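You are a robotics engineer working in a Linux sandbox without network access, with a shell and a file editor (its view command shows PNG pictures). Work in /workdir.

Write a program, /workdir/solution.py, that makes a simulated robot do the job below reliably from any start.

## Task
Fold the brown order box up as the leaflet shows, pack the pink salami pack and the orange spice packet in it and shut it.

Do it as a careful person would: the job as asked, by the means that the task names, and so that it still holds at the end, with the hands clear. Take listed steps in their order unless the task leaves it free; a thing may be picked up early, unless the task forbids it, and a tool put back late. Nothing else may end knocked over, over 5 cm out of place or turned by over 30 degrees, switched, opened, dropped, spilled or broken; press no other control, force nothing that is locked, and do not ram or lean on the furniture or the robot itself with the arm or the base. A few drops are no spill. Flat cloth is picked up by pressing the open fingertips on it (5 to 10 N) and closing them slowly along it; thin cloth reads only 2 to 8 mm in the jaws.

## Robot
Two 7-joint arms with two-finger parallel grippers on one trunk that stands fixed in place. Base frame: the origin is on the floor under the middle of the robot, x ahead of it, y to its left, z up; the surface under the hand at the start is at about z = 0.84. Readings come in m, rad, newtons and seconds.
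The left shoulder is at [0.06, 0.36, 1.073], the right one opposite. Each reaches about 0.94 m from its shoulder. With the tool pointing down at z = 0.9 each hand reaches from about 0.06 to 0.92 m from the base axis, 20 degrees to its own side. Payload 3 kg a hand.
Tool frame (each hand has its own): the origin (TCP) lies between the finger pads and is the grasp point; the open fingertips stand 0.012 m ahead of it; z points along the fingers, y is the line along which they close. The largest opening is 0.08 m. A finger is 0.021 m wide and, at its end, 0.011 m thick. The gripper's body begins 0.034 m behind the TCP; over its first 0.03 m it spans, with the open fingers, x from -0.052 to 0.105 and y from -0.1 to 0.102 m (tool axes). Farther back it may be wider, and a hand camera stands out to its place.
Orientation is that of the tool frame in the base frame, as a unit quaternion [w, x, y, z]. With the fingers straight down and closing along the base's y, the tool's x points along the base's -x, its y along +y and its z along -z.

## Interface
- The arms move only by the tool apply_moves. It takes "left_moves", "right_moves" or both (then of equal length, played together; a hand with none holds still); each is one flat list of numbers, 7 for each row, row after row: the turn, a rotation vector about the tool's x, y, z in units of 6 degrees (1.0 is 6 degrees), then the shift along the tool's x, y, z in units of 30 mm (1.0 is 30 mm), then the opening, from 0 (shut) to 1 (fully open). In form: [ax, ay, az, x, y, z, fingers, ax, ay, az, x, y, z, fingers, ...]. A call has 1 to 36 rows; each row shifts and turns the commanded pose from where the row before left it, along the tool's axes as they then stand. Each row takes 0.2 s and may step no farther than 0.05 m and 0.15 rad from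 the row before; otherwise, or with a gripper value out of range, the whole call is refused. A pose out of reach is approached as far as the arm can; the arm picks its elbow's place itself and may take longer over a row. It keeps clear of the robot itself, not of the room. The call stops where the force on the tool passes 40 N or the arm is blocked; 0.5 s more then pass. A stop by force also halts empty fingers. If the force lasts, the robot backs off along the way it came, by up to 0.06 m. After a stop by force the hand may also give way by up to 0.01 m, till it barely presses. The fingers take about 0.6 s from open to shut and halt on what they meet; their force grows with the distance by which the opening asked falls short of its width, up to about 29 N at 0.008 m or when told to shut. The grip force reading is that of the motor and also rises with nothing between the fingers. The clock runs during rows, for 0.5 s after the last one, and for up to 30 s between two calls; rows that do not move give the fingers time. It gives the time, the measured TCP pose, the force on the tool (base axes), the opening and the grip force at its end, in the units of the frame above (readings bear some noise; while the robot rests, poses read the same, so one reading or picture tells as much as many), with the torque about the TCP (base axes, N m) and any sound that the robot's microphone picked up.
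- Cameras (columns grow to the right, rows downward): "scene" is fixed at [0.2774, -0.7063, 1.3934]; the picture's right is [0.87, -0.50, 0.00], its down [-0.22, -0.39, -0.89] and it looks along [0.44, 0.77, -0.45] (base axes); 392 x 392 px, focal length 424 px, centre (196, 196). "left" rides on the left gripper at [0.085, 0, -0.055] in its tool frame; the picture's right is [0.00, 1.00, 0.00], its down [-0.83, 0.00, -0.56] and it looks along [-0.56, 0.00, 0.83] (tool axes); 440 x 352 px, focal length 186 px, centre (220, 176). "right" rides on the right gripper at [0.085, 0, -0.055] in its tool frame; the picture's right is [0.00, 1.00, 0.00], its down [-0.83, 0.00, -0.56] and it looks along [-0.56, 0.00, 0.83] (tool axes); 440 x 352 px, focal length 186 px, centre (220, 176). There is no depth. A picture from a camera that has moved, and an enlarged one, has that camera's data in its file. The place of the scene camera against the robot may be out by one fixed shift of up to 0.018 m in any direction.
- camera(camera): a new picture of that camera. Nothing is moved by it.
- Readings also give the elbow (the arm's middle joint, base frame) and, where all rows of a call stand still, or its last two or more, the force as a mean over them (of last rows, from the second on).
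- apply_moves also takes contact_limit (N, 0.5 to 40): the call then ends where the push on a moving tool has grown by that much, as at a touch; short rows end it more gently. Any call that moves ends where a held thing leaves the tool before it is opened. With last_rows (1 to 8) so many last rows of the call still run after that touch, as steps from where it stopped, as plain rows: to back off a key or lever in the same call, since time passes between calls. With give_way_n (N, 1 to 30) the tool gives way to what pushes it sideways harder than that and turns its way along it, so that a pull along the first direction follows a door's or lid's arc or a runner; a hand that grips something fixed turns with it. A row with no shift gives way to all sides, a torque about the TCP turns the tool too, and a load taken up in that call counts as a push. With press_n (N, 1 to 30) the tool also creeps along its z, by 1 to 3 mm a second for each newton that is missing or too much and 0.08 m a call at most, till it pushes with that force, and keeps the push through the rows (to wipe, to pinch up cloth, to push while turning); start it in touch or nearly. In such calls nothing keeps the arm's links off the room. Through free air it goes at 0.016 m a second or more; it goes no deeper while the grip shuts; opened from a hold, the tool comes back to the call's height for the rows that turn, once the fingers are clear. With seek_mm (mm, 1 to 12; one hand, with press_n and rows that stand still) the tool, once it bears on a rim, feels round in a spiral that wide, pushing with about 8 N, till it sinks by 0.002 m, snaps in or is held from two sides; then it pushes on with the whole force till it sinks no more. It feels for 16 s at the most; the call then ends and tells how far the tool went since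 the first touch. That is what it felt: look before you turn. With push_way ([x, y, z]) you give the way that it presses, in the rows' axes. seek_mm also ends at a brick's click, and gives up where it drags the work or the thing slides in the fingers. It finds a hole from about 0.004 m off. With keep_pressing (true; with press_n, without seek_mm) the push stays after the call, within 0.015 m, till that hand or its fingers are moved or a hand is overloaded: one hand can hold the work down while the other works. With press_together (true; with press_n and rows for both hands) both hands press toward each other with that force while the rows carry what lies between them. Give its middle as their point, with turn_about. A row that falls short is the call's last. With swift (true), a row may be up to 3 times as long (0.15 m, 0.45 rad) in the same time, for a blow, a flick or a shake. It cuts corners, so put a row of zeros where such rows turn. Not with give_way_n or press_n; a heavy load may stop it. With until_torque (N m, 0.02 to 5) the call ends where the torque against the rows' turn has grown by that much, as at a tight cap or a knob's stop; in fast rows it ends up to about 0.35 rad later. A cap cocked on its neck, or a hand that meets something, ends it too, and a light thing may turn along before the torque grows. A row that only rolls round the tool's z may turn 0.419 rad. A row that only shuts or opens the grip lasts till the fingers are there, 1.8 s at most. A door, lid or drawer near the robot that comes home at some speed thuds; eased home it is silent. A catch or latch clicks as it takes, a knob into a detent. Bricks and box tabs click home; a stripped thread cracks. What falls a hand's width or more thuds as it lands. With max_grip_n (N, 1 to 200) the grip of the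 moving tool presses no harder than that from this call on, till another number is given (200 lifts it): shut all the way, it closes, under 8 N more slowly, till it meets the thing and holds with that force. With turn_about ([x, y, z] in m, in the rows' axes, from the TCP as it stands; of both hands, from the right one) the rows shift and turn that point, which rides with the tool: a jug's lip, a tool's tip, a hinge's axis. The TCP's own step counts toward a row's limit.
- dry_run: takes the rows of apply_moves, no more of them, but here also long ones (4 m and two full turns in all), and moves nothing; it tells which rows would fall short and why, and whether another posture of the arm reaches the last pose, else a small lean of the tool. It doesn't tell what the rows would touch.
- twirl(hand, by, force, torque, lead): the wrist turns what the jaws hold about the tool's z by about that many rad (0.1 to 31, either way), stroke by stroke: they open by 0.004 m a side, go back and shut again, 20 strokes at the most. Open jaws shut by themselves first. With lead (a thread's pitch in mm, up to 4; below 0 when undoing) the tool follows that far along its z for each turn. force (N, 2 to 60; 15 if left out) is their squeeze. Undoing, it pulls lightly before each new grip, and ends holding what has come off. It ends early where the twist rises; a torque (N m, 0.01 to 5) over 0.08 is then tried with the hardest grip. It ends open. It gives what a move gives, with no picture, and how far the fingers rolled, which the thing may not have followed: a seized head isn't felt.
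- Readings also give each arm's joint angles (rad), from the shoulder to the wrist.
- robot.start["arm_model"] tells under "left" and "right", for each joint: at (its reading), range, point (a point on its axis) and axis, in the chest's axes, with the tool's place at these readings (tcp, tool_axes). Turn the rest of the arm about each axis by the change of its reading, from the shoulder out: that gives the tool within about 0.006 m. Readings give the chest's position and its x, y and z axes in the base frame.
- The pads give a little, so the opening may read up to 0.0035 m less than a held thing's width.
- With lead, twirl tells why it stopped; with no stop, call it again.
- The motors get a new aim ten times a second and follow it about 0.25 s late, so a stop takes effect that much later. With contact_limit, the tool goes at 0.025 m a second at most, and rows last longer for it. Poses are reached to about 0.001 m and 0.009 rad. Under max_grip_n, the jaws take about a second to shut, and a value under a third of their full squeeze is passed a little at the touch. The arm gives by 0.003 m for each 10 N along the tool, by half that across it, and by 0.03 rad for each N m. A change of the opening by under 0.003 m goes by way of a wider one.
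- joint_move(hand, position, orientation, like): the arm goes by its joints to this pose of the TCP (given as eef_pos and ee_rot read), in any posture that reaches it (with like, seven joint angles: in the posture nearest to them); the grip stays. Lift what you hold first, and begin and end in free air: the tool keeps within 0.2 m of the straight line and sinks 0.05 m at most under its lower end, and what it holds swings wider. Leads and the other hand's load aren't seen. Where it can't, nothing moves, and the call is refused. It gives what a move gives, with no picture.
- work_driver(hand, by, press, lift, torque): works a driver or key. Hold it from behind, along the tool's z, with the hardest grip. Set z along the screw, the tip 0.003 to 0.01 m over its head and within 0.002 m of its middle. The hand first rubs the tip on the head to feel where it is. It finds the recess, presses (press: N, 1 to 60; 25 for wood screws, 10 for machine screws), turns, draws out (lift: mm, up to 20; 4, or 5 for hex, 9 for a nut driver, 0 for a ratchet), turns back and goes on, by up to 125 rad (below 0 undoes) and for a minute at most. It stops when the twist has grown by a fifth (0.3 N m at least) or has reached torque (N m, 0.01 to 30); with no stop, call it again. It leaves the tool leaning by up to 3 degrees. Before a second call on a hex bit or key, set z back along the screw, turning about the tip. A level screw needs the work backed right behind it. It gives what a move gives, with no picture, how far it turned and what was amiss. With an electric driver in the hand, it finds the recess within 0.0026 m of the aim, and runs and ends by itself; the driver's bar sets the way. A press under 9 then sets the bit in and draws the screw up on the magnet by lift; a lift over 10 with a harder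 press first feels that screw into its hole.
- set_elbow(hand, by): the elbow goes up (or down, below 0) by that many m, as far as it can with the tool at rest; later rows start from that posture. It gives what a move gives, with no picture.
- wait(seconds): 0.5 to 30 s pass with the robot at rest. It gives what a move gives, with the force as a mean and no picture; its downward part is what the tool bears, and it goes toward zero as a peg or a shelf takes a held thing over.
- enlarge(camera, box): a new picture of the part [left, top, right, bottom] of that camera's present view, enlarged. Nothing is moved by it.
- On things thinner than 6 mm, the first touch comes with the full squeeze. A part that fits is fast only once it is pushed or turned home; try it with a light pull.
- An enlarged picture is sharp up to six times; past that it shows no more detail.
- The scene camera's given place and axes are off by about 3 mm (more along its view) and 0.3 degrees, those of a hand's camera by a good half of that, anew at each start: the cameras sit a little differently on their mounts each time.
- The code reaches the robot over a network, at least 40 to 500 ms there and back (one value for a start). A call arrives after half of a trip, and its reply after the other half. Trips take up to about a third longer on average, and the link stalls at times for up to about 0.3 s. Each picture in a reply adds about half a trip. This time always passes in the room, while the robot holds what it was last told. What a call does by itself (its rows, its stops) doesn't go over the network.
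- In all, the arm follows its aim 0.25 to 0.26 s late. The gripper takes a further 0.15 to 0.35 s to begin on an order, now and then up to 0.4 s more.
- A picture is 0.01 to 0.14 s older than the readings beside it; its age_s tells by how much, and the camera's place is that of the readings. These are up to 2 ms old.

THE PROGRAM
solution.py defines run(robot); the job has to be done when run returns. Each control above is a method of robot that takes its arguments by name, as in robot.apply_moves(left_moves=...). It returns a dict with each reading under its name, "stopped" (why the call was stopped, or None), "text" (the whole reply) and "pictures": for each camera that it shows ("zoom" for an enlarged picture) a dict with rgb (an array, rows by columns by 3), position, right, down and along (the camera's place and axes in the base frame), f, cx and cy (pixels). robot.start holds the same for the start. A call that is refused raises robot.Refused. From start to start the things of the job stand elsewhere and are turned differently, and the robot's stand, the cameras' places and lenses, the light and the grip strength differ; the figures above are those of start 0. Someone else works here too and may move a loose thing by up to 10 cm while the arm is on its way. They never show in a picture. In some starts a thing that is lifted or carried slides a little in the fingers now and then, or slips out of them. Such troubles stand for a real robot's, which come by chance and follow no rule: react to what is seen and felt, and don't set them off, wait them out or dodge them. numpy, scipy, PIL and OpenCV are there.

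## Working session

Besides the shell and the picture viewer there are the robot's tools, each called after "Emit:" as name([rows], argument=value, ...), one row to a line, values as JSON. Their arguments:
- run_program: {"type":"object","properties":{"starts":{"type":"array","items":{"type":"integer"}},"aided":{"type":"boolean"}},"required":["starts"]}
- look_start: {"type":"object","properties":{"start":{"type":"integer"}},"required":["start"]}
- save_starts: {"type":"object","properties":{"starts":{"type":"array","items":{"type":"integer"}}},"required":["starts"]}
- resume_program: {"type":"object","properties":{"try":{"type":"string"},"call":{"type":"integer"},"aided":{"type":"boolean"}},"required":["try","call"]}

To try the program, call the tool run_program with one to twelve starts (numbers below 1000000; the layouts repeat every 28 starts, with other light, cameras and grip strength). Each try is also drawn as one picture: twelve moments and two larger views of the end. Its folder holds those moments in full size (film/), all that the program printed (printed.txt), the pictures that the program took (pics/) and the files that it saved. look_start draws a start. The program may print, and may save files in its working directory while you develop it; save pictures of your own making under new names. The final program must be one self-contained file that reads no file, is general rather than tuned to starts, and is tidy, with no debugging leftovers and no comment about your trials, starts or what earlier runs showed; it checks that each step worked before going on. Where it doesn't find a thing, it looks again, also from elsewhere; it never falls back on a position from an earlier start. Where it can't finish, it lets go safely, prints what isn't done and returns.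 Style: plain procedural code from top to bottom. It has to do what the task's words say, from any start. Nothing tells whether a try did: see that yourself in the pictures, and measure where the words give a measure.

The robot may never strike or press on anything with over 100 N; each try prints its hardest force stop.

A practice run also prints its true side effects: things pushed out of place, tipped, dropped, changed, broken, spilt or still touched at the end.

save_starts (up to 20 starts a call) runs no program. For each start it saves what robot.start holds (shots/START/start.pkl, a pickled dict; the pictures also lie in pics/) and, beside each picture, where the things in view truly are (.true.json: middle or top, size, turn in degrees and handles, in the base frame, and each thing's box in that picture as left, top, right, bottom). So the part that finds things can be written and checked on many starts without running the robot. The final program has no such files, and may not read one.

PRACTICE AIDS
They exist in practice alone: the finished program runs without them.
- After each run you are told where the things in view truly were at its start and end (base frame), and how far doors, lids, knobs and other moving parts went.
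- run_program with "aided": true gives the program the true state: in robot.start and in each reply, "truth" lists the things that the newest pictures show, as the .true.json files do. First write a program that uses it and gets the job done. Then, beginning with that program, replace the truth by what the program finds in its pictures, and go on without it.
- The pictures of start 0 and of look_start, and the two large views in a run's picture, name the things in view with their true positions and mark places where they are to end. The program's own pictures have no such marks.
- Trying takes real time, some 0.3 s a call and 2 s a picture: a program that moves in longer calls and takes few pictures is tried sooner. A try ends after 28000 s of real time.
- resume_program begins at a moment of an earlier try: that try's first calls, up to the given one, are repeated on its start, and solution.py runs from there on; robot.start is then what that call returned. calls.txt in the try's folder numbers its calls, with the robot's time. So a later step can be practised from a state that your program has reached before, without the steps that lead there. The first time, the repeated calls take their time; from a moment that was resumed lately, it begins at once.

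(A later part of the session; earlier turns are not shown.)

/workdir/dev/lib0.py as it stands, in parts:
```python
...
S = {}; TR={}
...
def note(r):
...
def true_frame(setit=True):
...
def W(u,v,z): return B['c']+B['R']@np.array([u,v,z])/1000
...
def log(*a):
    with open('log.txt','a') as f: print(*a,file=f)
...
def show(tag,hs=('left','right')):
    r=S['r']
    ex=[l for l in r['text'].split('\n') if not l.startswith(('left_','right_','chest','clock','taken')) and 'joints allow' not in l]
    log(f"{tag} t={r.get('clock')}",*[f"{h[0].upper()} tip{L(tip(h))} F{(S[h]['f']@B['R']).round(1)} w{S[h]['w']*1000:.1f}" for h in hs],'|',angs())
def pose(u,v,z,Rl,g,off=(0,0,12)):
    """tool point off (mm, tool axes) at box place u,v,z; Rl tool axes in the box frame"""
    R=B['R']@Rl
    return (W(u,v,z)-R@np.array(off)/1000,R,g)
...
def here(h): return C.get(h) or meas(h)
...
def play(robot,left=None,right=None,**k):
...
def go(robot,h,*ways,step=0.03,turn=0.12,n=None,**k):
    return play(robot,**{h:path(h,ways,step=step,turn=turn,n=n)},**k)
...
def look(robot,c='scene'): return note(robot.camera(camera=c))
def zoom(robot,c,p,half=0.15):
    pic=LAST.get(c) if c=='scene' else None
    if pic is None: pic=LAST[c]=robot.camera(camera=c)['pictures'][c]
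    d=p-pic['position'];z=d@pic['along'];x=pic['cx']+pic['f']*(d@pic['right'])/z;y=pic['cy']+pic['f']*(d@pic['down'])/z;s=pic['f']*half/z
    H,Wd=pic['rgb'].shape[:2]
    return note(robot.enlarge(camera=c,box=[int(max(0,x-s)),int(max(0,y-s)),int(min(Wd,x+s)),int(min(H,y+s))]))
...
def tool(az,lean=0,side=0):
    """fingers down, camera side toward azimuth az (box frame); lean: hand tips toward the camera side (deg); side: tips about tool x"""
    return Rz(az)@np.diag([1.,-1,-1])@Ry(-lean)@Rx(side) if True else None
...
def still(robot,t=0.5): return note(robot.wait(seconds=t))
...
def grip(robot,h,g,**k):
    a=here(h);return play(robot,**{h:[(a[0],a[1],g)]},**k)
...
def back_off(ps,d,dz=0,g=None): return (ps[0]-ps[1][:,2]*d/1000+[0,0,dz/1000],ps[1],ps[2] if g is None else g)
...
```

```bash
cd /workdir; cat dev/lib0.py
```

```text
import numpy as np, cv2, time, pickle
from scipy.spatial.transform import Rotation as Rot
np.set_printoptions(precision=1, suppress=True, linewidth=200)
S = {}; TR={}
B = dict(c=np.array([0,0,0.84]),R=np.eye(3))
PIV={'front wall':(0,-46.4),'back wall':(0,46.4),'left outer wall':(-88.3,0),'right outer wall':(88.3,0)}
def Rz(a): return Rot.from_euler('z',a,degrees=True).as_matrix()
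def Ry(a): return Rot.from_euler('y',a,degrees=True).as_matrix()
def Rx(a): return Rot.from_euler('x',a,degrees=True).as_matrix()
DOWN=np.array([[-1.,0,0],[0,1,0],[0,0,-1]])
def note(r):
    for h in ('left','right'):
        if h+'_eef_pos' in r:
            q=r[h+'_ee_rot']
            S[h]=dict(p=np.array(r[h+'_eef_pos']),R=Rot.from_quat([q[1],q[2],q[3],q[0]]).as_matrix(),w=r[h+'_gripper_width'],f=np.array(r.get(h+'_mean force',r[h+'_ft_force'])),g=S.get(h,{}).get('g',r[h+'_gripper_width']/0.08),q=r[h+'_joint angles'],gf=r[h+'_grasp_force'])
    if 'truth' in r:
        tt=r['truth']
        tt=tt['things'] if isinstance(tt,dict) else tt
        for t in TR.values(): t['old']=True
        for t in tt: TR[t['name'].replace('brown order box ','')]=t
    S['r']=r
    return r
def true_frame(setit=True):
    b=TR['brown order box']; c=np.array(b['centre']); a=b['yaw']
    P=[];Q=[]
    for n,l in PIV.items():
        if n in TR and not TR[n].get('old'): P.append(l);Q.append(TR[n]['pivot'][:2])
    if len(P):
        Q=np.array(Q)-(np.array(P)/1000)@Rz(a)[:2,:2].T
        c[:2]=(Q.sum(0)+c[:2])/(len(P)+1)
    c[2]=0.84
    if setit: B['c']=c;B['R']=Rz(a)
    return c,a
def W(u,v,z): return B['c']+B['R']@np.array([u,v,z])/1000
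def L(p): return (p-B['c'])@B['R']*1000
SH=lambda n:''.join(w[0] for w in n.split()).upper() if n not in('left wall top','right wall top') else n[0].upper()+'WT'
def angs():
    s=' '.join(f"{SH(n)}={t['now']:.0f}" for n,t in sorted(TR.items()) if 'now' in t and not t.get('old') and abs(t['now'])>0.6)
    b=TR.get('brown order box')
    if b and not b.get('old'): s+=f" | box {L(np.array(b['centre']))} yaw {b['yaw']} tilt {b.get('tilt')}"
    return s
def log(*a):
    with open('log.txt','a') as f: print(*a,file=f)
def tip(h): return S[h]['p']+S[h]['R'][:,2]*0.012
def show(tag,hs=('left','right')):
    r=S['r']
    ex=[l for l in r['text'].split('\n') if not l.startswith(('left_','right_','chest','clock','taken')) and 'joints allow' not in l]
    log(f"{tag} t={r.get('clock')}",*[f"{h[0].upper()} tip{L(tip(h))} F{(S[h]['f']@B['R']).round(1)} w{S[h]['w']*1000:.1f}" for h in hs],'|',angs())
def pose(u,v,z,Rl,g,off=(0,0,12)):
    """tool point off (mm, tool axes) at box place u,v,z; Rl tool axes in the box frame"""
    R=B['R']@Rl
    return (W(u,v,z)-R@np.array(off)/1000,R,g)
def line(a,b,step=0.03,turn=0.12,n=None):
    rv=Rot.from_matrix(a[1].T@b[1]).as_rotvec()
    if n is None: n=int(max(1,np.ceil(np.linalg.norm(b[0]-a[0])/step),np.ceil(np.linalg.norm(rv)/turn)))
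    return [(a[0]+(b[0]-a[0])*k/n,a[1]@Rot.from_rotvec(rv*k/n).as_matrix(),b[2]) for k in range(1,n+1)]
C={}
def meas(h): return (S[h]['p'],S[h]['R'],S[h]['g'])
def here(h): return C.get(h) or meas(h)
def path(h,ways,**k):
    out=[];a=here(h)
    for b in ways: out+=line(a,b,**k);a=b
    return out
def rows(a,ps):
    out=[]
    for b in ps:
        out+=list(Rot.from_matrix(a[1].T@b[1]).as_rotvec()/np.radians(6))+list(a[1].T@(b[0]-a[0])/0.03)+[min(1,max(0,b[2]))];a=b
    return [float(x) for x in out]
def play(robot,left=None,right=None,**k):
    P={h:path(h,p,step=0.048,turn=0.145) for h,p in (('left',left),('right',right)) if p}
    n=max(len(p) for p in P.values())
    for p in P.values(): p+=[p[-1]]*(n-len(p))
    for i in range(0,n,36):
        r=robot.apply_moves(**{h+'_moves':rows(here(h) if i==0 else p[i-1],p[i:i+36]) for h,p in P.items()},**k)
        for h,p in P.items(): S[h]['g']=p[i:i+36][-1][2]
        note(r)
        ex=[l for l in r['text'].split('\n') if not l.startswith(('left_','right_','chest','clock','taken')) and 'force on the tool changed' not in l and 'times;' not in l and 'joints allow' not in l and l.strip()]
        if ex: log('   !!',ex,*([S[h]['q'] for h in S if h!='r'] if r['stopped'] else []))
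        for h,p in P.items():
            C[h]=p[i:i+36][-1]
            if r['stopped'] or 'out of reach' in r['text']: C[h]=meas(h)
            elif 'press_n' in k:
                m=meas(h); C[h]=(m[0]-S[h]['f']*np.array([.15,.15,.3])/1000,C[h][1],m[2])
        if r['stopped']: break
    return r
def go(robot,h,*ways,step=0.03,turn=0.12,n=None,**k):
    return play(robot,**{h:path(h,ways,step=step,turn=turn,n=n)},**k)
def shift(h,du,dv,dz,g=None):
    return (here(h)[0]+B['R']@np.array([du,dv,dz])/1000,here(h)[1],S[h]['g'] if g is None else g)
def look(robot,c='scene'): return note(robot.camera(camera=c))
def zoom(robot,c,p,half=0.15):
    pic=LAST.get(c) if c=='scene' else None
    if pic is None: pic=LAST[c]=robot.camera(camera=c)['pictures'][c]
    d=p-pic['position'];z=d@pic['along'];x=pic['cx']+pic['f']*(d@pic['right'])/z;y=pic['cy']+pic['f']*(d@pic['down'])/z;s=pic['f']*half/z
    H,Wd=pic['rgb'].shape[:2]
    return note(robot.enlarge(camera=c,box=[int(max(0,x-s)),int(max(0,y-s)),int(min(Wd,x+s)),int(min(H,y+s))]))
LAST={}
def tool(az,lean=0,side=0):
    """fingers down, camera side toward azimuth az (box frame); lean: hand tips toward the camera side (deg); side: tips about tool x"""
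    return Rz(az)@np.diag([1.,-1,-1])@Ry(-lean)@Rx(side) if True else None
def Fb(h): return S[h]['f']@B['R']
def still(robot,t=0.5): return note(robot.wait(seconds=t))
def press(robot,h,force,n=6):
    """keep pressing straight down"""
    R=here(h)[1]
    r=robot.apply_moves(**{h+'_moves':[0,0,0,0,0,0,S[h]['g']]*n},press_n=force,push_way=[float(x) for x in R.T@[0,0,-1]],keep_pressing=True)
    note(r);m=meas(h);C[h]=(m[0]-np.array([0,0,force*.00046]),R,m[2]);return r
def hold(robot,h,u,v,Rl,g,off,force=22,z=3):
    """press tool point off on the card"""
    go(robot,h,pose(u,v,z+3,Rl,g,off),step=0.02)
    press(robot,h,force,8)
    show('hold '+h,[h])
def err(h,ps): return ((S[h]['p']-ps[0])@B['R']*1000).round(1),np.degrees(Rot.from_matrix(ps[1].T@S[h]['R']).as_rotvec()).round(1)
def exact(robot,h,ps,**k):
    go(robot,h,ps,**k)
    for i in range(3):
        log('   err',*err(h,ps))
        if np.linalg.norm(S[h]['p']-ps[0])<0.0004: break
        C[h]=meas(h);go(robot,h,ps)
def pt(h,off): return L(S[h]['p']+S[h]['R']@np.array(off)/1000)
def R2(a): return np.array([[np.cos(a),-np.sin(a)],[np.sin(a),np.cos(a)]])
SHOULDER={'left':np.array([.06,.36]),'right':np.array([.06,-.36])}
HALF=[(12,-107.5),(85,-107.5),(102,-103.5),(127.5,-88.5),(127.5,-48),(149,-48),(216,-41.5),(216,41.5),(149,48),(127.5,48),(127.5,88.5),(102,103.5),(100,117),(128,147),(128,172),(77,190),(72,197),(72,232),(66,245),(52,251)]
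OUT=np.array(HALF+[(-u,v) for u,v in HALF[::-1]],float)
COM=np.array([0,50.]);RHO=120.
PUSH=[(s*u,v,s*a,b) for s in(1,-1) for u,v,a,b in [(40,251,0,-1),(72,222,-1,0),(128,160,-1,0),(108,179,-.33,-.94),(127.5,-72,-1,0),(65,-107.5,0,1),(216,-22,-1,0),(216,22,-1,0),(198,42,0,-1),(198,-42,0,1),(155,44,0,-1),(155,-44,0,1)]]+[(0,251,0,-1)]
def pushed(c,a,k,s):
    """blank pose after pushing edge place k by s mm"""
    p=np.array(PUSH[k][:2])-COM;n=np.array(PUSH[k][2:],float);m=p[0]*n[1]-p[1]*n[0]
    t=s/(1+m*m/RHO**2);w=t*m/RHO**2
    com=c+R2(a)@COM+R2(a+w/2)@n*t*np.sinc(w/2/np.pi)
    return com-R2(a+w)@COM,a+w
def plan_push(c,a,cg,ag,bad):
    cost=lambda c,a:np.sum((c+R2(a)@COM-cg-R2(ag)@COM)**2)+(RHO*(a-ag))**2*1.5+bad(c,a)
    best=(cost(c,a)*0.9,None,0)
    for k in range(len(PUSH)):
        for s in (6,12,20,30,45,60,80,100,125,150):
            c2,a2=pushed(c,a,k,s)
            if max(np.linalg.norm(x+R2(y)@(np.array(PUSH[k][:2])-20*np.array(PUSH[k][2:]))-SHOULDER['left']*1000) for x,y in((c,a),(c2,a2)))>790 or abs(a2-a)>0.6 or bad(c2,a2)>bad(c,a)+300: break
            best=min(best,(cost(c2,a2),k,s),key=lambda b:b[0])
    return best[1:]
def do_push(robot,k,s,z=0.6):
    c,a=B['c'][:2]*1000,np.arctan2(B['R'][1,0],B['R'][0,0]);Rw=Rz(180)@np.diag([1.,-1,-1])
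    def at(s,gap,z):
        c2,a2=pushed(c,a,k,s);n=R2(a2)@PUSH[k][2:];p=c2+R2(a2)@PUSH[k][:2]-n*(gap+9*abs(n[0])+14*abs(n[1]))
        return (np.r_[p/1000,0.84+(z+12)/1000],Rw,0)
    go(robot,'left',at(0,8,40),step=0.045); go(robot,'left',at(0,8,6),at(0,8,z),step=0.02)
    play(robot,left=[at(0,0,z)]+[at(x,0,z) for x in np.linspace(0,s,int(s/12)+2)[1:]]+[at(s,0,z),at(s,6,z),at(s,8,40)])
    return pushed(c,a,k,s)
def arrange(robot,cg,ag,edge,tray):
    def bad(c,a):
        P=c+OUT@R2(a).T
        return 100*max(0,135-np.linalg.norm(P-tray,axis=1).min())**2+100*max(0,edge+60-(c+R2(a)@COM)[0])**2
    for i in range(14):
        look(robot);true_frame();c,a=B['c'][:2]*1000,np.arctan2(B['R'][1,0],B['R'][0,0])
        log('blank',c,np.degrees(a))
        if np.linalg.norm(c-cg)<9 and abs(a-ag)<0.07: break
        k,s=plan_push(c,a,cg,ag,bad)
        if k is None: break
        c2,a2=do_push(robot,k,s); log('  push',PUSH[k],s,'expect',c2,round(np.degrees(a2)))
def cs(a): return np.cos(np.radians(a)),np.sin(np.radians(a))
def pplay(robot,h,ps,force,way):
    """rows with a steady push along way (box frame)"""
    return play(robot,**{h:ps},press_n=force,push_way=[float(x) for x in here(h)[1].T@B['R']@way])
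def about(ps,piv,axis,a):
    """pose turned about a line of the box frame"""
    r=Rot.from_rotvec(B['R']@np.array(axis,float)*np.radians(a)).as_matrix();p=W(*piv)
    return (p+r@(ps[0]-p),r@ps[1],ps[2])
def grip(robot,h,g,**k):
    a=here(h);return play(robot,**{h:[(a[0],a[1],g)]},**k)
def A(n):
    for k,t in TR.items():
        if 'now' in t and SH(k)==n: return t['now']
def side_poses(s):
    """named paths for side s (-1 left, +1 right), with the card angles expected"""
    n='L' if s<0 else 'R'; out=90-90*s; O={}
    def ysign(T,d): return 1 if T[:,1]@d>0 else -1
    # back ear: hand turns with the ear
    T=tool(out,lean=33); sy=ysign(T,[0,1,0])
    p0=pose(s*110,49,27,T,0.3,(0,12*sy,10))
    O['hook']=[(about(p0,(s*84.9,46.4,0),(0,0,-s),e),{n+'BE':e}) for e in (0,20,40,60,75)]
    T=tool(-90,lean=25); sy=ysign(T,[-s,0,0])
    O['stroke']=[(pose(s*a,36,30,T,0,(-9,14*sy,12)),{n+'BE':e}) for a,e in ((135,36),(100,36),(87,90),(62,155))]
    T=tool(-90); sy=ysign(T,[-s,0,0])
    O['front']=[(pose(s*a,v,27,T,0,(9,14*sy,12)),{n+'BE':87,n+'FE':e}) for a,v,e in ((103,-72,0),(103,-34,65),(62,-34,155))]
    e={n+'BE':87,n+'FE':87}
    O['lift']=[(pose(s*a,-22,z,T,0,(0,14*sy,12)),{**e,n+'WT':f,n+'IW':f,n+'OW':o}) for a,z,f,o in ((217,1,0,0),(200,45,16,8))]
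    O['roll']=[(pose(s*a,-5,z,T,g,(0,(g*40+k)*sy,12)),{**e,n+'WT':f,n+'IW':f,n+'OW':o}) for a,z,g,k,f,o in ((155,90,.6,14,12,45),(82,112,.6,14,8,90),(52,66,.5,0,45,90),(62,25,.4,0,75,90),(80,25,.12,0,90,90))]
    return O
def front_pose(s,a,lean=30,u=58):
    c,si=cs(a);return pose(s*u,-46.4-48*c,1.5+48*si,Rx(90-a)@tool(90-90*s,lean=lean),0,(0,0,0))
def quat(R): q=Rot.from_matrix(R).as_quat(); return [float(q[3]),*map(float,q[:3])]
def jmove(robot,h,ps,like):
    r=note(robot.joint_move(hand=h,position=[float(x) for x in ps[0]],orientation=quat(ps[1]),like=[float(x) for x in like])); C[h]=meas(h); log('   jmove',S[h]['q'],r['stopped']); return r
def back_off(ps,d,dz=0,g=None): return (ps[0]-ps[1][:,2]*d/1000+[0,0,dz/1000],ps[1],ps[2] if g is None else g)
def fpose(s,a,g=0,r=50,up=0):
    c,si=cs(a);return pose(s*62,-46.4-r*c,1.5+up+r*si,Rx(90-a)@tool(90-90*s,lean=35),g,(0,0,0))
```

```bash
cd /workdir; cat dev/e.py; echo ------; cat dev/e_roll.py; echo -----; cat dev/e_ear.py; echo -----; cat dev/e_back.py
```

```text
def run(robot):
    note(robot.start); look(robot); true_frame()
    S['left']['g']=.31; S['right']['g']=0; s=-1; h='left'; T=tool(-90)
    go(robot,h,pose(s*82,-5,22,T,.26),n=2); look(robot); show('nearly',[h])
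    r=play(robot,left=[here(h)]*8,press_n=12); show('press',[h]); look(robot); show('',[])
    p=here(h); p=(p[0]+B['R']@[s*.003,0,0],p[1],0)
    r=play(robot,left=[p]*8,press_n=12,max_grip_n=6); show('squeeze',[h]); look(robot); show('',[]); log(S[h]['gf'])
    for f in (20,30):
        r=play(robot,left=[here(h)]*7,press_n=f); show('press %d'%f,[h]); look(robot); show('',[])
    log(TR['left inner wall'])
    go(robot,h,back_off(here(h),0,0,.5),n=4); look(robot); show('opened',[h])
    go(robot,h,pose(s*85,-5,40,T,.5),pose(s*85,-5,120,T,.5),pose(s*160,-30,160,T,.5)); look(robot); show('away',[h])
    grip(robot,'right',.5); still(robot,1); look(robot); show('holder open',['right'])
    zoom(robot,'scene',W(-40,0,40),.12)
------
def side_raise(robot,s,h):
    T=Ry(s*20)@tool(-90); sy=1 if T[:,1]@[s,0,0]>0 else -1
    Q=lambda t,r=126,g=1:pose(s*(88.3+r*cs(t)[0]),-12,r*cs(t)[1],T,g,(0,40*g*sy,0))
    go(robot,h,shift(h,0,0,40),Q(35,160),Q(18,140),Q(7,134),step=.02); look(robot); show('behind',[h])
    for a0,a in ((7,20),(20,40),(40,65),(65,90)):
        play(robot,**{h:[Q(t,np.interp(t,(10,30),(126,123))) for t in np.linspace(a0,a,7)]}); look(robot); show('  %d'%a,[h])
    play(robot,**{h:[Q(t,124) for t in np.linspace(90,45,8)]}); go(robot,h,back_off(here(h),0,60)); look(robot); show('let go',[h])
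def side_roll(robot,s,h):
    T=tool(-90); sy=1 if T[:,1]@[-s,0,0]>0 else -1
    I=lambda a,z,g=.6,k=14:pose(s*a,-5,z,T,g,(0,(k+40*g)*sy,12))
    o,f=A('LOW'),A('LWT')+A('LIW'); e=np.array([88.3,1.5])+65*np.array(cs(o))+62*np.array(cs(o+f)); log('end',e)
    go(robot,h,I(e[0]+15,e[1]+40),I(e[0]+15,e[1]-14),step=.02)
    for a,z in ((e[0]-20,e[1]-5),(105,110),(78,110),(60,100),(46,84),(40,66)):
        go(robot,h,I(a,z),step=.006); look(robot); show(' roll %d %d'%(a,z),[h])
    for a,z,g in ((54,55,.49),(56,42,.46),(60,28,.41),(68,24,.31)):
        go(robot,h,I(a,z,g,0),step=.006); look(robot); show(' down %d %d'%(a,z),[h])
    go(robot,h,pose(s*85,-5,24,T,0),n=5); look(robot); show('squeezed'); log(S[h]['gf'])
    go(robot,h,pose(s*85,-5,24,T,.5),n=4); look(robot); show('opened',[h])
    go(robot,h,pose(s*85,-5,120,T,.5),pose(s*160,-30,160,T,.5)); look(robot); show('away',[h])
    grip(robot,'right',.5); still(robot,1); look(robot); show('holder open',['right'])
    go(robot,'right',back_off(here('right'),60)); look(robot); show('holder away',['right'])
def run(robot):
    note(robot.start); look(robot); true_frame()
    S['left']['g']=0; S['right']['g']=0
    side_raise(robot,-1,'left'); side_roll(robot,-1,'left')
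-----
def front_ear(robot,s,h):
    T=tool(-90); sy=1 if T[:,1]@[-s,0,0]>0 else -1
    Fr=lambda a,v,z=36:pose(s*a,v,z,T,.6,(9,(24+14)*sy,12))
    jmove(robot,h,Fr(125,-76,130),[0,0,0,2.2,0,1,0])
    go(robot,h,Fr(102,-76,100),Fr(102,-76),step=0.03); look(robot); show('at front ear',[h])
    for a,v in ((102,-36),(85,-36),(62,-36),(92,-36)):
        go(robot,h,Fr(a,v),step=0.008); look(robot); show(' front %d'%a,[h])
    go(robot,h,Fr(110,-36),Fr(130,-30,70)); look(robot); show('ears done')
def side_lift(robot,s,h):
    T=tool(-90); sy=1 if T[:,1]@[-s,0,0]>0 else -1; off=(0,14*sy,12)
    P=lambda a,z,g=0:pose(s*a,-24,z,T,g,(0,(14+40*g)*sy,12))
    go(robot,h,P(224,40),step=.04); go(robot,h,P(224,6)); exact(robot,h,P(224,.7))
    go(robot,h,P(208,.7),contact_limit=1.5,step=0.002); a=s*pt(h,off)[0]; show('edge %.1f'%a)
    n=np.array([-s,0,0.]); pplay(robot,h,[here(h)]*4,6,n)
    arc=lambda t:np.array([s*(152+64*cs(t)[0]),0,64*cs(t)[1]+min(9,t*.45)])
    for a0,a in ((0,12),(12,28),(28,45)):
        p=here(h); pplay(robot,h,[(p[0]+B['R']@(arc(t)-arc(a0))/1000,p[1],0) for t in np.linspace(a0,a,7)[1:]],6,Ry(-s*(a0+5))@n); look(robot); show('  %d'%a,[h])
    p=here(h); play(robot,**{h:[(p[0]+B['R']@(arc(t)-arc(45))/1000,p[1],0) for t in (38,30,22)]}); go(robot,h,shift(h,s*15,0,0)); look(robot); show('let go',[h])
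def run(robot):
    note(robot.start); look(robot); true_frame()
    S['left']['g']=.6; S['right']['g']=0
    go(robot,'left',back_off(here('left'),0,50))
    front_ear(robot,-1,'left'); side_lift(robot,-1,'left')
-----
def chain_pose(bw,l,tf,g,u=-45,deep=12,up=0,pitch=0):
    p=np.array([46.4,1.5+up])+61*np.array(cs(bw))+89.7*np.array(cs(bw+l))+(54-deep)*np.array(cs(bw+l+tf))
    return pose(u,p[0],p[1],Rx(bw+l+tf+pitch-90)@tool(180),g,(0,0,0))
def back_wall(robot):
    n=np.array([.33,-.944,0]); E=np.array([-100,181.8,0])
    T=tool(199); sy=1 if (T[:,1]@n)>0 else -1; off=(0,14*sy,12)
    P=lambda d,z,a=0:pose(E[0]+n[0]*d,46.4+(E[1]-46.4)*cs(a)[0]+n[1]*d,z+(E[1]-46.4)*cs(a)[1],T,0,off)
    go(robot,'left',P(-8,60),step=0.045)
    H=tool(-90,lean=25)
    go(robot,'right',pose(60,-20,120,H,0),pose(-30,0,40,H,0),step=0.045)
    hold(robot,'right',-30,0,H,0,(9,0,12),24)
    go(robot,'left',P(-8,6),step=0.02); exact(robot,'left',P(-8,.7))
    go(robot,'left',P(6,.7),contact_limit=2,step=0.002); d=(pt('left',off)-E)@n; show('edge %.1f'%d)
    pplay(robot,'left',[here('left')]*5,8,n)
    for a0,a in ((0,14),(14,42)):
        q=here('left')[0]-P(0,0,a0)[0]
        pplay(robot,'left',[(P(0,0,t)[0]+q,)+P(0,0,t)[1:] for t in np.linspace(a0,a,13)[1:]],8,Rx(a0+5)@n); look(robot); show('  %d'%a,['left'])
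    q=here('left')[0]-P(0,0,42)[0]
    play(robot,left=[(P(0,0,t)[0]+q*(t/42),)+P(0,0,t)[1:] for t in np.linspace(42,14,9)[1:]]+[P(-4,0,12),P(-10,0,12),P(-25,20,12),P(-30,50,12)]); look(robot); show('let go')
    go(robot,'right',pose(-30,0,14,H,0,(9,0,12)),pose(60,0,14,H,0,(9,0,12))); hold(robot,'right',60,0,H,0,(9,0,12),24)
    T=Rx(-20)@tool(180); sy=1 if (T[:,1]@[0,1,0])>0 else -1
    Q=lambda a,r=204,g=1:pose(-45,46.4+r*cs(a)[0],r*cs(a)[1],T,g,(0,40*g*sy,0))
    go(robot,'left',Q(25,235),Q(12,216),Q(4.5,210)); show('behind',['left'])
    play(robot,left=[Q(t) for t in np.arange(4.5,45,3)]); look(robot); show('  45',['left'])
    play(robot,left=[Q(t,204,np.interp(t,(50,75),(1,.3))) for t in np.arange(48,85,4)]); look(robot); show('  84',['left'])
    go(robot,'left',Q(88,195,.3),n=2); look(robot); show('deep',['left'])
    go(robot,'left',chain_pose(90,12,4,.3,deep=9),n=5); look(robot); show('aligned',['left'])
    grip(robot,'left',0); look(robot); show('pinched')
    go(robot,'right',shift('right',0,-10,15),shift('right',90,-40,50),shift('right',200,-80,130),step=0.04); look(robot); show('R away')
    for a0,a,f in ((90,110,(12,10)),(110,130,(10,6)),(130,148,(5,0)),(148,120,(3,0)),(120,81,(3,0))):
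        play(robot,left=[chain_pose(t,*f,0,deep=9,up=1) for t in np.linspace(a0,a,int(abs(a-a0)/5)+2)[1:]]); look(robot); show('  %d'%a,['left'])
    c0,a0=B['c'].copy(),np.degrees(np.arctan2(B['R'][1,0],B['R'][0,0])); ps=[]
    for t in np.linspace(0,1,12)[1:]:
        B['c']=c0+(np.array([.553,.18,.84])-c0)*t; B['R']=Rz(a0+(-90-a0)*t); ps.append(chain_pose(81,3,0,0,deep=9,up=1))
    play(robot,left=ps); look(robot); show('dragged',['left'])
    grip(robot,'left',.7); go(robot,'left',chain_pose(81,3,0,.7,deep=-40),shift('left',-200,-40,70)); look(robot); show('released',[])
def run(robot):
    note(robot.start); look(robot); true_frame()
    back_wall(robot)
```

View /workdir/start0/pics/000_scene.png

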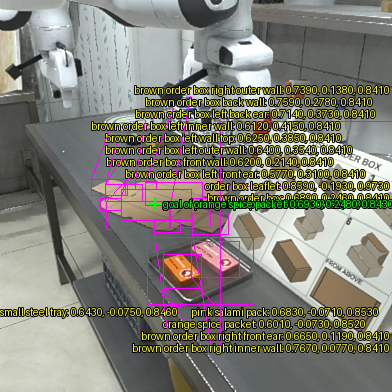

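```bash
cd /workdir; ls runs/035_start14 runs/035_start14/* | head -60; cat runs/035_start14/log.txt; echo; cat runs/034_start14/log.txt; echo; cat runs/033_start14/log.txt; echo; cat runs/032_start14/log.txt
```

```text
runs/035_start14/calls.txt
runs/035_start14/film.png
runs/035_start14/log.txt
runs/035_start14/printed.txt
runs/035_start14/solution.py

runs/035_start14:
calls.txt
film
film.png
log.txt
pics
printed.txt
solution.py

runs/035_start14/film:
00_147s.png
01_156s.png
02_175s.png
03_181s.png
04_181s.png
05_185s.png
06_187s.png
07_191s.png
08_194s.png
09_196s.png
10_199s.png
11_199s.png

runs/035_start14/pics:
200_scene.json
200_scene.png
201_scene.json
201_scene.png
203_scene.json
203_scene.png
205_scene.json
205_scene.png
207_scene.json
207_scene.png
209_scene.json
209_scene.png
211_scene.json
211_scene.png
213_scene.json
213_scene.png
215_scene.json
215_scene.png
218_scene.json
218_scene.png
219_scene.json
219_scene.png
220_zoom.json
220_zoom.png
nearly t=None L tip[-80.4  -5.2  23.8] F[ 4.1 -0.8  4.8] w21.5 | BW=56 FW=86 LBE=89 LFE=89 LIW=71 LOW=89 LWT=92 L=3 RBE=-1 TF=1 | box [-0.8 -0.6  1. ] yaw -90.0 tilt 0
press t=184.6 L tip[-79.9  -4.3  21.8] F[ 4.9 -2.8 10.2] w21.8 | BW=56 FW=86 LBE=89 LFE=89 LIW=71 LOW=89 LWT=92 L=3 RBE=-1 ROW=1 TF=1 | box [-0.8 -0.6  1. ] yaw -90.0 tilt 0
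 t=None | BW=56 FW=86 LBE=89 LFE=89 LIW=71 LOW=89 LWT=92 L=3 RBE=-1 ROW=1 TF=1 | box [-0.8 -0.6  1. ] yaw -90.0 tilt 0
squeeze t=186.8 L tip[-80.6  -4.3  21.6] F[10.3 -2.7 11.8] w21.7 | BW=56 FW=86 LBE=89 LFE=89 LIW=71 LOW=89 LWT=92 L=3 RBE=-1 ROW=1 TF=1 | box [-0.8 -0.6  1. ] yaw -90.0 tilt 0
 t=None | BW=56 FW=86 LBE=89 LFE=89 LIW=71 LOW=89 LWT=92 L=3 RBE=-1 ROW=1 TF=1 | box [-0.8 -0.6  1. ] yaw -90.0 tilt 0
6.4
press 20 t=188.9 L tip[-80.3  -3.5  19.8] F[10.  -4.1 18.3] w22.0 | BW=56 FW=86 LBE=89 LFE=89 LIW=71 LOW=89 LWT=92 L=3 RBE=-1 ROW=1 TF=1 | box [-0.8 -0.6  1. ] yaw -90.0 tilt 0
 t=None | BW=56 FW=86 LBE=89 LFE=89 LIW=71 LOW=89 LWT=92 L=3 RBE=-1 ROW=1 TF=1 | box [-0.8 -0.6  1. ] yaw -90.0 tilt 0
press 30 t=190.9 L tip[-80.1  -3.   17.3] F[11.  -6.3 28. ] w22.7 | BW=56 FW=86 LBE=89 LFE=89 LIW=72 LOW=89 LWT=92 L=3 RBE=-1 ROW=1 TF=1 | box [-0.8 -0.6  1. ] yaw -90.0 tilt 0
 t=None | BW=56 FW=86 LBE=89 LFE=89 LIW=72 LOW=89 LWT=92 L=3 RBE=-1 ROW=1 TF=1 | box [-0.8 -0.6  1. ] yaw -90.0 tilt 0
{'name': 'brown order box left inner wall', 'centre': [0.549, 0.249, 0.874], 'handles': [[0.549, 0.242, 0.853]], 'moves': 'turns', 'axis': [1.0, 0.0, 0.0], 'pivot': [0.549, 0.258, 0.902], 'now': 71.5, 'shut_open': [90.0, 0.0]}
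opened t=None L tip[-80.2  -2.7  18.4] F[0.5 0.1 1. ] w40.2 | BW=56 FW=86 LBE=88 LFE=89 LIW=65 LOW=88 LWT=89 L=3 RBE=-1 ROW=1 TF=1 | box [-0.8 -0.6  1. ] yaw -90.0 tilt 0
away t=None L tip[-164.7  -32.5  154.3] F[-0.4  0.3  0.4] w40.2 | BW=56 FW=86 LBE=73 LFE=83 LIW=42 LOW=50 LWT=54 L=3 RBE=-1 ROW=1 | box [-0.8  0.4  1. ] yaw -90.0 tilt 0
holder open t=None R tip[ 56.3 -50.3  36.4] F[-0.2 -0.  -0. ] w39.8 | BW=56 FW=50 LBE=73 LFE=83 LIW=42 LOW=50 LWT=54 L=3 RBE=-1 | box [-0.8 13.4  1. ] yaw -87.0 tilt 0

press 8 t=184.7 L tip[-85.   -4.2  26.3] F[-1.5 -0.7  7.7] w8.5 | BW=56 FW=86 LBE=90 LFE=90 LIW=110 LOW=90 LWT=70 L=3 RBE=-1 TF=1 | box [-0.2  0.2  1. ] yaw -90.0 tilt 0
 t=None | BW=56 FW=86 LBE=90 LFE=90 LIW=110 LOW=90 LWT=70 L=3 RBE=-1 TF=1 | box [-0.2  0.2  1. ] yaw -90.0 tilt 0
press 16 t=186.7 L tip[-84.9  -4.1  26.3] F[-2.7 -2.8 15.1] w8.5 | BW=56 FW=86 LBE=90 LFE=90 LIW=110 LOW=90 LWT=70 L=3 RBE=-1 TF=1 | box [-0.2  0.2  1. ] yaw -90.0 tilt 0
 t=None | BW=56 FW=86 LBE=90 LFE=90 LIW=110 LOW=90 LWT=70 L=3 RBE=-1 TF=1 | box [-0.2  0.2  1. ] yaw -90.0 tilt 0
press 24 t=188.8 L tip[-85.   -3.9  26.3] F[-2.  -4.4 23.2] w8.5 | BW=56 FW=86 LBE=90 LFE=90 LIW=110 LOW=90 LWT=70 L=3 RBE=-1 TF=1 | box [-0.2  0.2  1. ] yaw -90.0 tilt 0
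 t=None | BW=56 FW=86 LBE=90 LFE=90 LIW=110 LOW=90 LWT=70 L=3 RBE=-1 TF=1 | box [-0.2  0.2  1. ] yaw -90.0 tilt 0
press 30 t=190.8 L tip[-85.   -3.7  26.3] F[-2.3 -7.  29.3] w8.5 | BW=56 FW=86 LBE=90 LFE=90 LIW=110 LOW=90 LWT=71 L=3 RBE=-1 TF=1 | box [-0.2  0.2  1. ] yaw -90.0 tilt 0
 t=None | BW=56 FW=86 LBE=90 LFE=90 LIW=110 LOW=90 LWT=71 L=3 RBE=-1 TF=1 | box [-0.2  0.2  1. ] yaw -90.0 tilt 0
{'name': 'brown order box left inner wall', 'centre': [0.551, 0.255, 0.875], 'handles': [[0.551, 0.255, 0.853]], 'moves': 'turns', 'axis': [1.0, -0.01, 0.0], 'pivot': [0.551, 0.255, 0.905], 'now': 109.6, 'shut_open': [90.0, 0.0]}
opened t=None L tip[-85.4  -3.6  26.4] F[-0.1  0.1 -0. ] w39.7 | BW=56 FW=86 LBE=89 LFE=89 LIW=109 LOW=90 LWT=70 L=3 RBE=-1 TF=1 | box [-1.2  0.2  2. ] yaw -90.0 tilt 0
away t=None L tip[-160.9  -31.4  155.7] F[0.8 0.4 0.9] w39.7 | BW=56 FW=86 LBE=89 LFE=89 LIW=109 LOW=90 LWT=70 L=3 RBE=-1 | box [-1.2  0.2  2. ] yaw -90.0 tilt 0
holder open t=None R tip[ 54.6 -50.9  36.5] F[-0.1 -0.   0.1] w39.6 | BW=56 FW=52 LBE=73 LFE=78 LIW=64 LOW=51 LWT=51 L=3 RBE=-1 | box [-3.2  9.2  4. ] yaw -88.0 tilt 3

{'name': 'brown order box left front ear', 'centre': [0.522, 0.258, 0.872], 'handles': [[0.537, 0.258, 0.869]], 'moves': 'turns', 'axis': [0.06, 0.0, -1.0], 'pivot': [0.502, 0.258, 0.873], 'now': 89.5, 'shut_open': [90.0, 0.0]}
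{'name': 'brown order box left inner wall', 'centre': [0.55, 0.255, 0.875], 'handles': [[0.55, 0.255, 0.853]], 'moves': 'turns', 'axis': [1.0, 0.0, 0.0], 'pivot': [0.55, 0.255, 0.905], 'now': 109.8, 'shut_open': [90.0, 0.0]}
{'name': 'brown order box left wall top', 'centre': [0.55, 0.258, 0.904], 'moves': 'turns', 'axis': [1.0, 0.0, 0.0], 'pivot': [0.55, 0.261, 0.902], 'now': 70.3, 'shut_open': [90.0, 0.0]}
{'name': 'brown order box', 'centre': [0.55, 0.173, 0.841], 'size': [0.176, 0.093, 0.003], 'yaw': -90.0, 'tilt': 0, 'foot_top_z': [0.84, 0.843]}
opened t=None L tip[-85.3  -5.9  24. ] F[-0.6  0.8  0.5] w15.7 | BW=56 FW=86 LBE=89 LFE=89 LIW=105 LOW=90 LWT=70 L=3 RBE=-1 TF=1 | box [-1.2  0.2  1. ] yaw -90.0 tilt 0
touch t=185.2 L tip[-85.1  -6.3  20.2] F[ 0.4 -0.2  0.1] w15.7 | BW=56 FW=86 LBE=89 LFE=89 LIW=105 LOW=90 LWT=71 L=3 RBE=-1 TF=1 | box [-1.2  0.2  1. ] yaw -90.0 tilt 0
press 8 t=187.0 L tip[-85.   -5.5  18.3] F[-0.5 -1.7  6.6] w15.7 | BW=56 FW=86 LBE=89 LFE=89 LIW=104 LOW=90 LWT=71 L=3 RBE=-1 TF=1 | box [-1.2  0.2  1. ] yaw -90.0 tilt 0
 t=None | BW=56 FW=86 LBE=89 LFE=89 LIW=104 LOW=90 LWT=71 L=3 RBE=-1 TF=1 | box [-1.2  0.2  1. ] yaw -90.0 tilt 0
press 16 t=188.8 L tip[-85.1  -5.3  17.5] F[-0.3 -3.6 14.5] w15.7 | BW=56 FW=86 LBE=89 LFE=89 LIW=104 LOW=90 LWT=71 L=3 RBE=-1 TF=1 | box [-1.2  0.2  1. ] yaw -90.0 tilt 0
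 t=None | BW=56 FW=86 LBE=89 LFE=89 LIW=104 LOW=90 LWT=71 L=3 RBE=-1 TF=1 | box [-1.2  0.2  1. ] yaw -90.0 tilt 0
press 28 t=190.7 L tip[-84.7  -4.8  16.2] F[-0.5 -7.  26.4] w15.7 | BW=56 FW=86 LBE=89 LFE=89 LIW=104 LOW=90 LWT=71 L=3 RBE=-1 TF=1 | box [-1.2  0.2  1. ] yaw -90.0 tilt 0
 t=None | BW=56 FW=86 LBE=89 LFE=89 LIW=104 LOW=90 LWT=71 L=3 RBE=-1 TF=1 | box [-1.2  0.2  1. ] yaw -90.0 tilt 0
away t=None L tip[-160.6  -32.9  155.1] F[ 0.1  0.4 -0.4] w39.6 | BW=56 FW=86 LBE=89 LFE=89 LIW=104 LOW=90 LWT=71 L=3 RBE=-1 | box [-1.2  0.2  2. ] yaw -90.0 tilt 0
holder open t=None R tip[ 54.3 -50.2  36.1] F[-0.  -0.1  0. ] w39.7 | BW=56 FW=51 LBE=73 LFE=82 LIW=60 LOW=51 LWT=52 L=2 RBE=-1 | box [-3.2 11.2  4. ] yaw -88.0 tilt 2

behind t=None L tip[-180.   -12.3   18.5] F[-0.7  0.7  0.5] w79.7 | BW=55 FW=87 LBE=73 LFE=83 LIW=2 LWT=13 L=3 RBE=-1 | box [-0.8  0.2  1. ] yaw -90.0 tilt 0
  20 t=None L tip[-164.3  -12.1   45.2] F[-0.7 -0.2 -0.3] w79.8 | BW=55 FW=86 LBE=73 LFE=83 LIW=7 LOW=6 LWT=22 L=3 RBE=-1 | box [-0.8  0.2  1. ] yaw -90.0 tilt 0
  40 t=None L tip[-141.2  -11.9   81.4] F[-0.8  0.  -0.6] w79.8 | BW=55 FW=86 LBE=73 LFE=83 LIW=10 LOW=21 LWT=28 L=3 RBE=-1 | box [-0.8  0.2  2. ] yaw -90.0 tilt 0
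  65 t=None L tip[-99.3 -12.8 114.6] F[-1.2  0.3  0.4] w79.8 | BW=55 FW=86 LBE=73 LFE=83 LIW=10 LOW=48 LWT=28 L=3 RBE=-1 | box [-0.8  0.2  2. ] yaw -90.0 tilt 0
  90 t=None L tip[-46.1 -12.1 125.7] F[-1.4 -0.8  0.6] w79.5 | BW=55 FW=86 LBE=82 LFE=88 LIW=9 LOW=78 LWT=25 L=3 RBE=-1 | box [-0.8  0.2  2. ] yaw -90.0 tilt 0
let go t=None L tip[-135.1  -12.5  150.2] F[-0.  -0.6 -0.9] w79.5 | BW=55 FW=86 LBE=73 LFE=83 LIW=3 LOW=36 LWT=14 L=3 RBE=-1 | box [-1.8  0.2  2. ] yaw -90.0 tilt 0
end [178.   89.5]
 roll 157 84 t=None L tip[-196.1   -5.1   85.3] F[-1.4  0.4  2.9] w47.6 | BW=55 FW=86 LBE=73 LFE=83 LIW=15 LOW=32 LWT=36 L=3 RBE=-1 | box [-1.8  0.2  1. ] yaw -90.0 tilt 0
 roll 105 110 t=None L tip[-144.2   -5.4  111.8] F[-3.7 -1.7  7. ] w47.2 | BW=55 FW=86 LBE=80 LFE=87 LIW=-2 LOW=76 LWT=12 L=3 RBE=-1 | box [-1.8  0.2  1. ] yaw -90.0 tilt 0
 roll 78 110 t=None L tip[-118.3   -5.3  113.8] F[-5.4 -3.   6.1] w47.1 | BW=55 FW=86 LBE=91 LFE=100 LIW=-9 LOW=91 LWT=11 L=3 RBE=-1 | box [-0.8  0.2  1. ] yaw -90.0 tilt 0
 roll 60 100 t=None L tip[-98.4  -5.3 100.9] F[-0.3 -0.5  2.1] w47.6 | BW=55 FW=86 LBE=89 LFE=89 LIW=8 LOW=90 LWT=30 L=3 RBE=-1 | box [-0.8  0.2  1. ] yaw -90.0 tilt 0
 roll 46 84 t=None L tip[-84.9  -4.9  85. ] F[-2.2  0.   1.2] w47.5 | BW=55 FW=86 LBE=90 LFE=90 LIW=12 LOW=90 LWT=52 L=3 RBE=-1 | box [-0.8  0.2  1. ] yaw -90.0 tilt 0
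 roll 40 66 t=None L tip[-78.4  -5.4  66.9] F[-1.2  1.2  0.7] w47.8 | BW=55 FW=86 LBE=90 LFE=90 LIW=10 LOW=90 LWT=77 L=3 RBE=-1 TF=1 | box [-1.8  0.2  2. ] yaw -90.0 tilt 0
 down 54 55 t=None L tip[-73.9  -5.6  56.2] F[ 2.2 -0.4  2.8] w39.6 | BW=55 FW=86 LBE=89 LFE=89 LIW=14 LOW=89 LWT=91 L=3 RBE=-1 TF=1 | box [-1.8  0.2  1. ] yaw -90.0 tilt 0
 down 56 42 t=None L tip[-75.5  -4.8  43.8] F[0.8 0.1 3.5] w37.0 | BW=55 FW=86 LBE=89 LFE=89 LIW=36 LOW=89 LWT=92 L=3 RBE=-1 TF=1 | box [-1.8  0.2  1. ] yaw -90.0 tilt 0
 down 60 28 t=None L tip[-77.2  -5.   28.4] F[-0.5  0.  -0.6] w30.6 | BW=55 FW=86 LBE=89 LFE=89 LIW=57 LOW=89 LWT=92 L=3 RBE=-1 TF=1 | box [-1.8 -0.8  2. ] yaw -90.0 tilt 0
 down 68 24 t=None L tip[-81.   -5.3  24.1] F[ 0.9 -0.3  2.4] w24.7 | BW=56 FW=86 LBE=89 LFE=89 LIW=68 LOW=89 LWT=92 L=3 RBE=-1 TF=1 | box [-1.8 -0.8  1. ] yaw -90.0 tilt 0
squeezed t=None L tip[-85.6  -4.5  26.2] F[-1.6  2.   1.7] w8.4 R tip[ 55.4 -49.2  42.7] F[ 4.3  0.1 12.6] w2.6 | BW=56 FW=86 LBE=90 LFE=90 LIW=110 LOW=90 LWT=70 L=3 RBE=-1 TF=1 | box [-0.8  0.2  1. ] yaw -90.0 tilt 0
38.8
opened t=None L tip[-85.5  -5.2  24.6] F[-0.1  0.   1.1] w39.6 | BW=56 FW=86 LBE=89 LFE=89 LIW=109 LOW=90 LWT=70 L=3 RBE=-1 TF=1 | box [-1.8  0.2  2. ] yaw -90.0 tilt 0
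away t=None L tip[-161.6  -29.4  160. ] F[-0.9 -0.1  0.2] w39.6 | BW=56 FW=86 LBE=89 LFE=89 LIW=109 LOW=90 LWT=70 L=3 RBE=-1 | box [-1.8  0.2  1. ] yaw -90.0 tilt 0
holder open t=None R tip[ 53.8 -50.5  36.6] F[-0.   0.  -0.1] w39.6 | BW=56 FW=62 LBE=89 LFE=89 LIW=108 LOW=89 LWT=70 L=3 RBE=-1 | box [-0.8  6.2  1. ] yaw -87.0 tilt 0
   !! ['right hand out of reach, approached as far as the arm can: row 2 (row 2: joint 5, 6 at its end (1 is at the shoulder); short by 0.011 m and 0.017 rad)']
holder away t=None R tip[ 83.  -54.7  76.9] F[-0.3  0.  -0.3] w39.6 | BW=56 FW=62 LFE=89 LIW=108 LOW=89 LWT=70 RBE=-1 | box [-0.8  6.2  1. ] yaw -87.0 tilt 0
```

```bash
cd /workdir; cat shots/14/pics/*scene*.true.json | head -c 7000; ls shots/14/pics tmp
```

```text
{"time_s": 0.0, "things": [{"name": "brown order box", "centre": [0.607, 0.181, 0.841], "size": [0.176, 0.093, 0.003], "yaw": -86.0, "tilt": 0, "foot_top_z": [0.84, 0.843], "box": [106, 243, 201, 288]}, {"name": "pink salami pack", "centre": [0.621, -0.201, 0.853], "size": [0.11, 0.048, 0.018], "yaw": -22.0, "tilt": 0, "foot_top_z": [0.844, 0.862], "box": [230, 201, 269, 220]}, {"name": "brown order box inside", "top": [0.611, 0.181, 0.843], "size": [0.132, 0.066], "yaw": -86.0}, {"name": "orange spice packet", "centre": [0.662, -0.13, 0.852], "size": [0.085, 0.046, 0.017], "yaw": -31.0, "tilt": 0, "foot_top_z": [0.844, 0.861], "box": [207, 206, 237, 222]}, {"name": "small steel tray", "centre": [0.639, -0.165, 0.846], "size": [0.17, 0.17, 0.012], "yaw": -26.0, "tilt": 0, "foot_top_z": [0.84, 0.852], "box": [195, 201, 280, 230]}, {"name": "brown order box right inner wall", "centre": [0.619, -0.004, 0.841], "handles": [[0.621, -0.027, 0.841]], "moves": "turns", "axis": [-1.0, -0.07, 0.0], "pivot": [0.617, 0.025, 0.841],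 "now": -0.0, "shut_open": [90.0, 0.0], "box": [185, 227, 229, 242]}, {"name": "brown order box right wall top", "centre": [0.617, 0.028, 0.841], "moves": "turns", "axis": [-1.0, -0.07, 0.0], "pivot": [0.617, 0.032, 0.841], "now": -0.0, "shut_open": [90.0, 0.0], "box": [184, 234, 217, 243]}, {"name": "brown order box right front ear", "centre": [0.539, 0.071, 0.841], "handles": [[0.543, 0.057, 0.841]], "moves": "turns", "axis": [-1.0, -0.07, 0.0], "pivot": [0.535, 0.091, 0.841], "now": -0.0, "shut_open": [90.0, 0.0], "box": [202, 247, 229, 260]}, {"name": "brown order box left front ear", "centre": [0.525, 0.281, 0.841], "handles": [[0.528, 0.295, 0.841]], "moves": "turns", "axis": [1.0, 0.07, 0.0], "pivot": [0.524, 0.261, 0.841], "now": -0.0, "shut_open": [90.0, 0.0], "box": [133, 287, 174, 305]}, {"name": "brown order box right outer wall", "centre": [0.615, 0.062, 0.841], "moves": "turns", "axis": [-1.0, -0.07, 0.0], "pivot": [0.613, 0.093, 0.841], "now": -0.0, "shut_open": [90.0, 0.0], "box": [166, 235, 217, 253]}, {"name": "brown order box left outer wall", "centre": [0.599, 0.3, 0.841], "moves": "turns", "axis": [1.0, 0.07, 0.0], "pivot": [0.601, 0.269, 0.841], "now": -0.0, "shut_open": [90.0, 0.0], "box": [79, 274, 145, 304]}, {"name": "brown order box front wall", "centre": [0.531, 0.176, 0.841], "moves": "turns", "axis": [-0.07, 1.0, 0.0], "pivot": [0.561, 0.178, 0.841], "now": 0.0, "shut_open": [90.0, 0.0], "box": [146, 253, 226, 297]}, {"name": "brown order box left wall top", "centre": [0.597, 0.334, 0.841], "moves": "turns", "axis": [1.0, 0.07, 0.0], "pivot": [0.597, 0.33, 0.841], "now": -0.0, "shut_open": [90.0, 0.0], "box": [79, 288, 118, 304]}, {"name": "brown order box left inner wall", "centre": [0.595, 0.366, 0.841], "handles": [[0.594, 0.389, 0.841]],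 "moves": "turns", "axis": [1.0, 0.07, 0.0], "pivot": [0.597, 0.337, 0.841], "now": -0.0, "shut_open": [90.0, 0.0], "box": [50, 289, 116, 322]}, {"name": "brown order box right back ear", "centre": [0.689, 0.081, 0.841], "handles": [[0.687, 0.067, 0.841]], "moves": "turns", "axis": [-1.0, -0.07, 0.0], "pivot": [0.69, 0.101, 0.841], "now": 0.0, "shut_open": [90.0, 0.0], "box": [144, 234, 173, 244]}, {"name": "brown order box left back ear", "centre": [0.676, 0.291, 0.841], "handles": [[0.671, 0.305, 0.841]], "moves": "turns", "axis": [1.0, 0.07, 0.0], "pivot": [0.679, 0.271, 0.841], "now": 0.0, "shut_open": [90.0, 0.0], "box": [73, 266, 106, 282]}]}shots/14/pics:
000_left.json
000_left.png
000_left.true.json
000_right.json
000_right.png
000_right.true.json
000_scene.json
000_scene.png
000_scene.true.json

tmp:
a.png
b.png
m.py
m2.py
```

```bash
cd /workdir; cat > dev/e.py <<'EOF'
def run(robot):
    note(robot.start); look(robot); true_frame()
    S['left']['g']=0; S['right']['g']=0; s=-1; h='left'; T=tool(-90)
    r=play(robot,left=[here(h)]*5,max_grip_n=5); look(robot); show('eased',[h]); log(S[h]['gf'])
    go(robot,h,pose(s*85,-5,20,T,0),n=4); look(robot); show('down',[h]); log(S[h]['gf'])
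    for f in (10,20,30):
        r=play(robot,left=[here(h)]*7,press_n=f); show('press %d'%f,[h]); look(robot); show('',[])
    log(TR['left inner wall'])
    go(robot,h,back_off(here(h),0,0,.5),n=4); look(robot); show('opened',[h])
    go(robot,h,pose(s*85,-5,40,T,.5),pose(s*85,-5,120,T,.5),pose(s*160,-30,160,T,.5)); look(robot); show('away',[h])
    grip(robot,'right',.5); still(robot,1); look(robot); show('holder open',['right'])
    zoom(robot,'scene',W(-40,0,40),.12)
EOF
cat dev/lib0.py dev/e.py > solution.py; sed -n 160,175p runs/032_start14/calls.txt | cut -c1-200
```

```text
160 176.2 s apply_moves
161 176.2 s camera
162 177.4 s apply_moves
163 177.5 s camera
164 179.3 s apply_moves
165 179.3 s camera
166 180.6 s apply_moves
167 180.7 s camera
168 182.5 s apply_moves
169 182.6 s camera
170 184.6 s apply_moves
171 184.6 s camera
172 186.6 s apply_moves
173 186.7 s camera
174 187.9 s apply_moves
175 189.4 s wait
```

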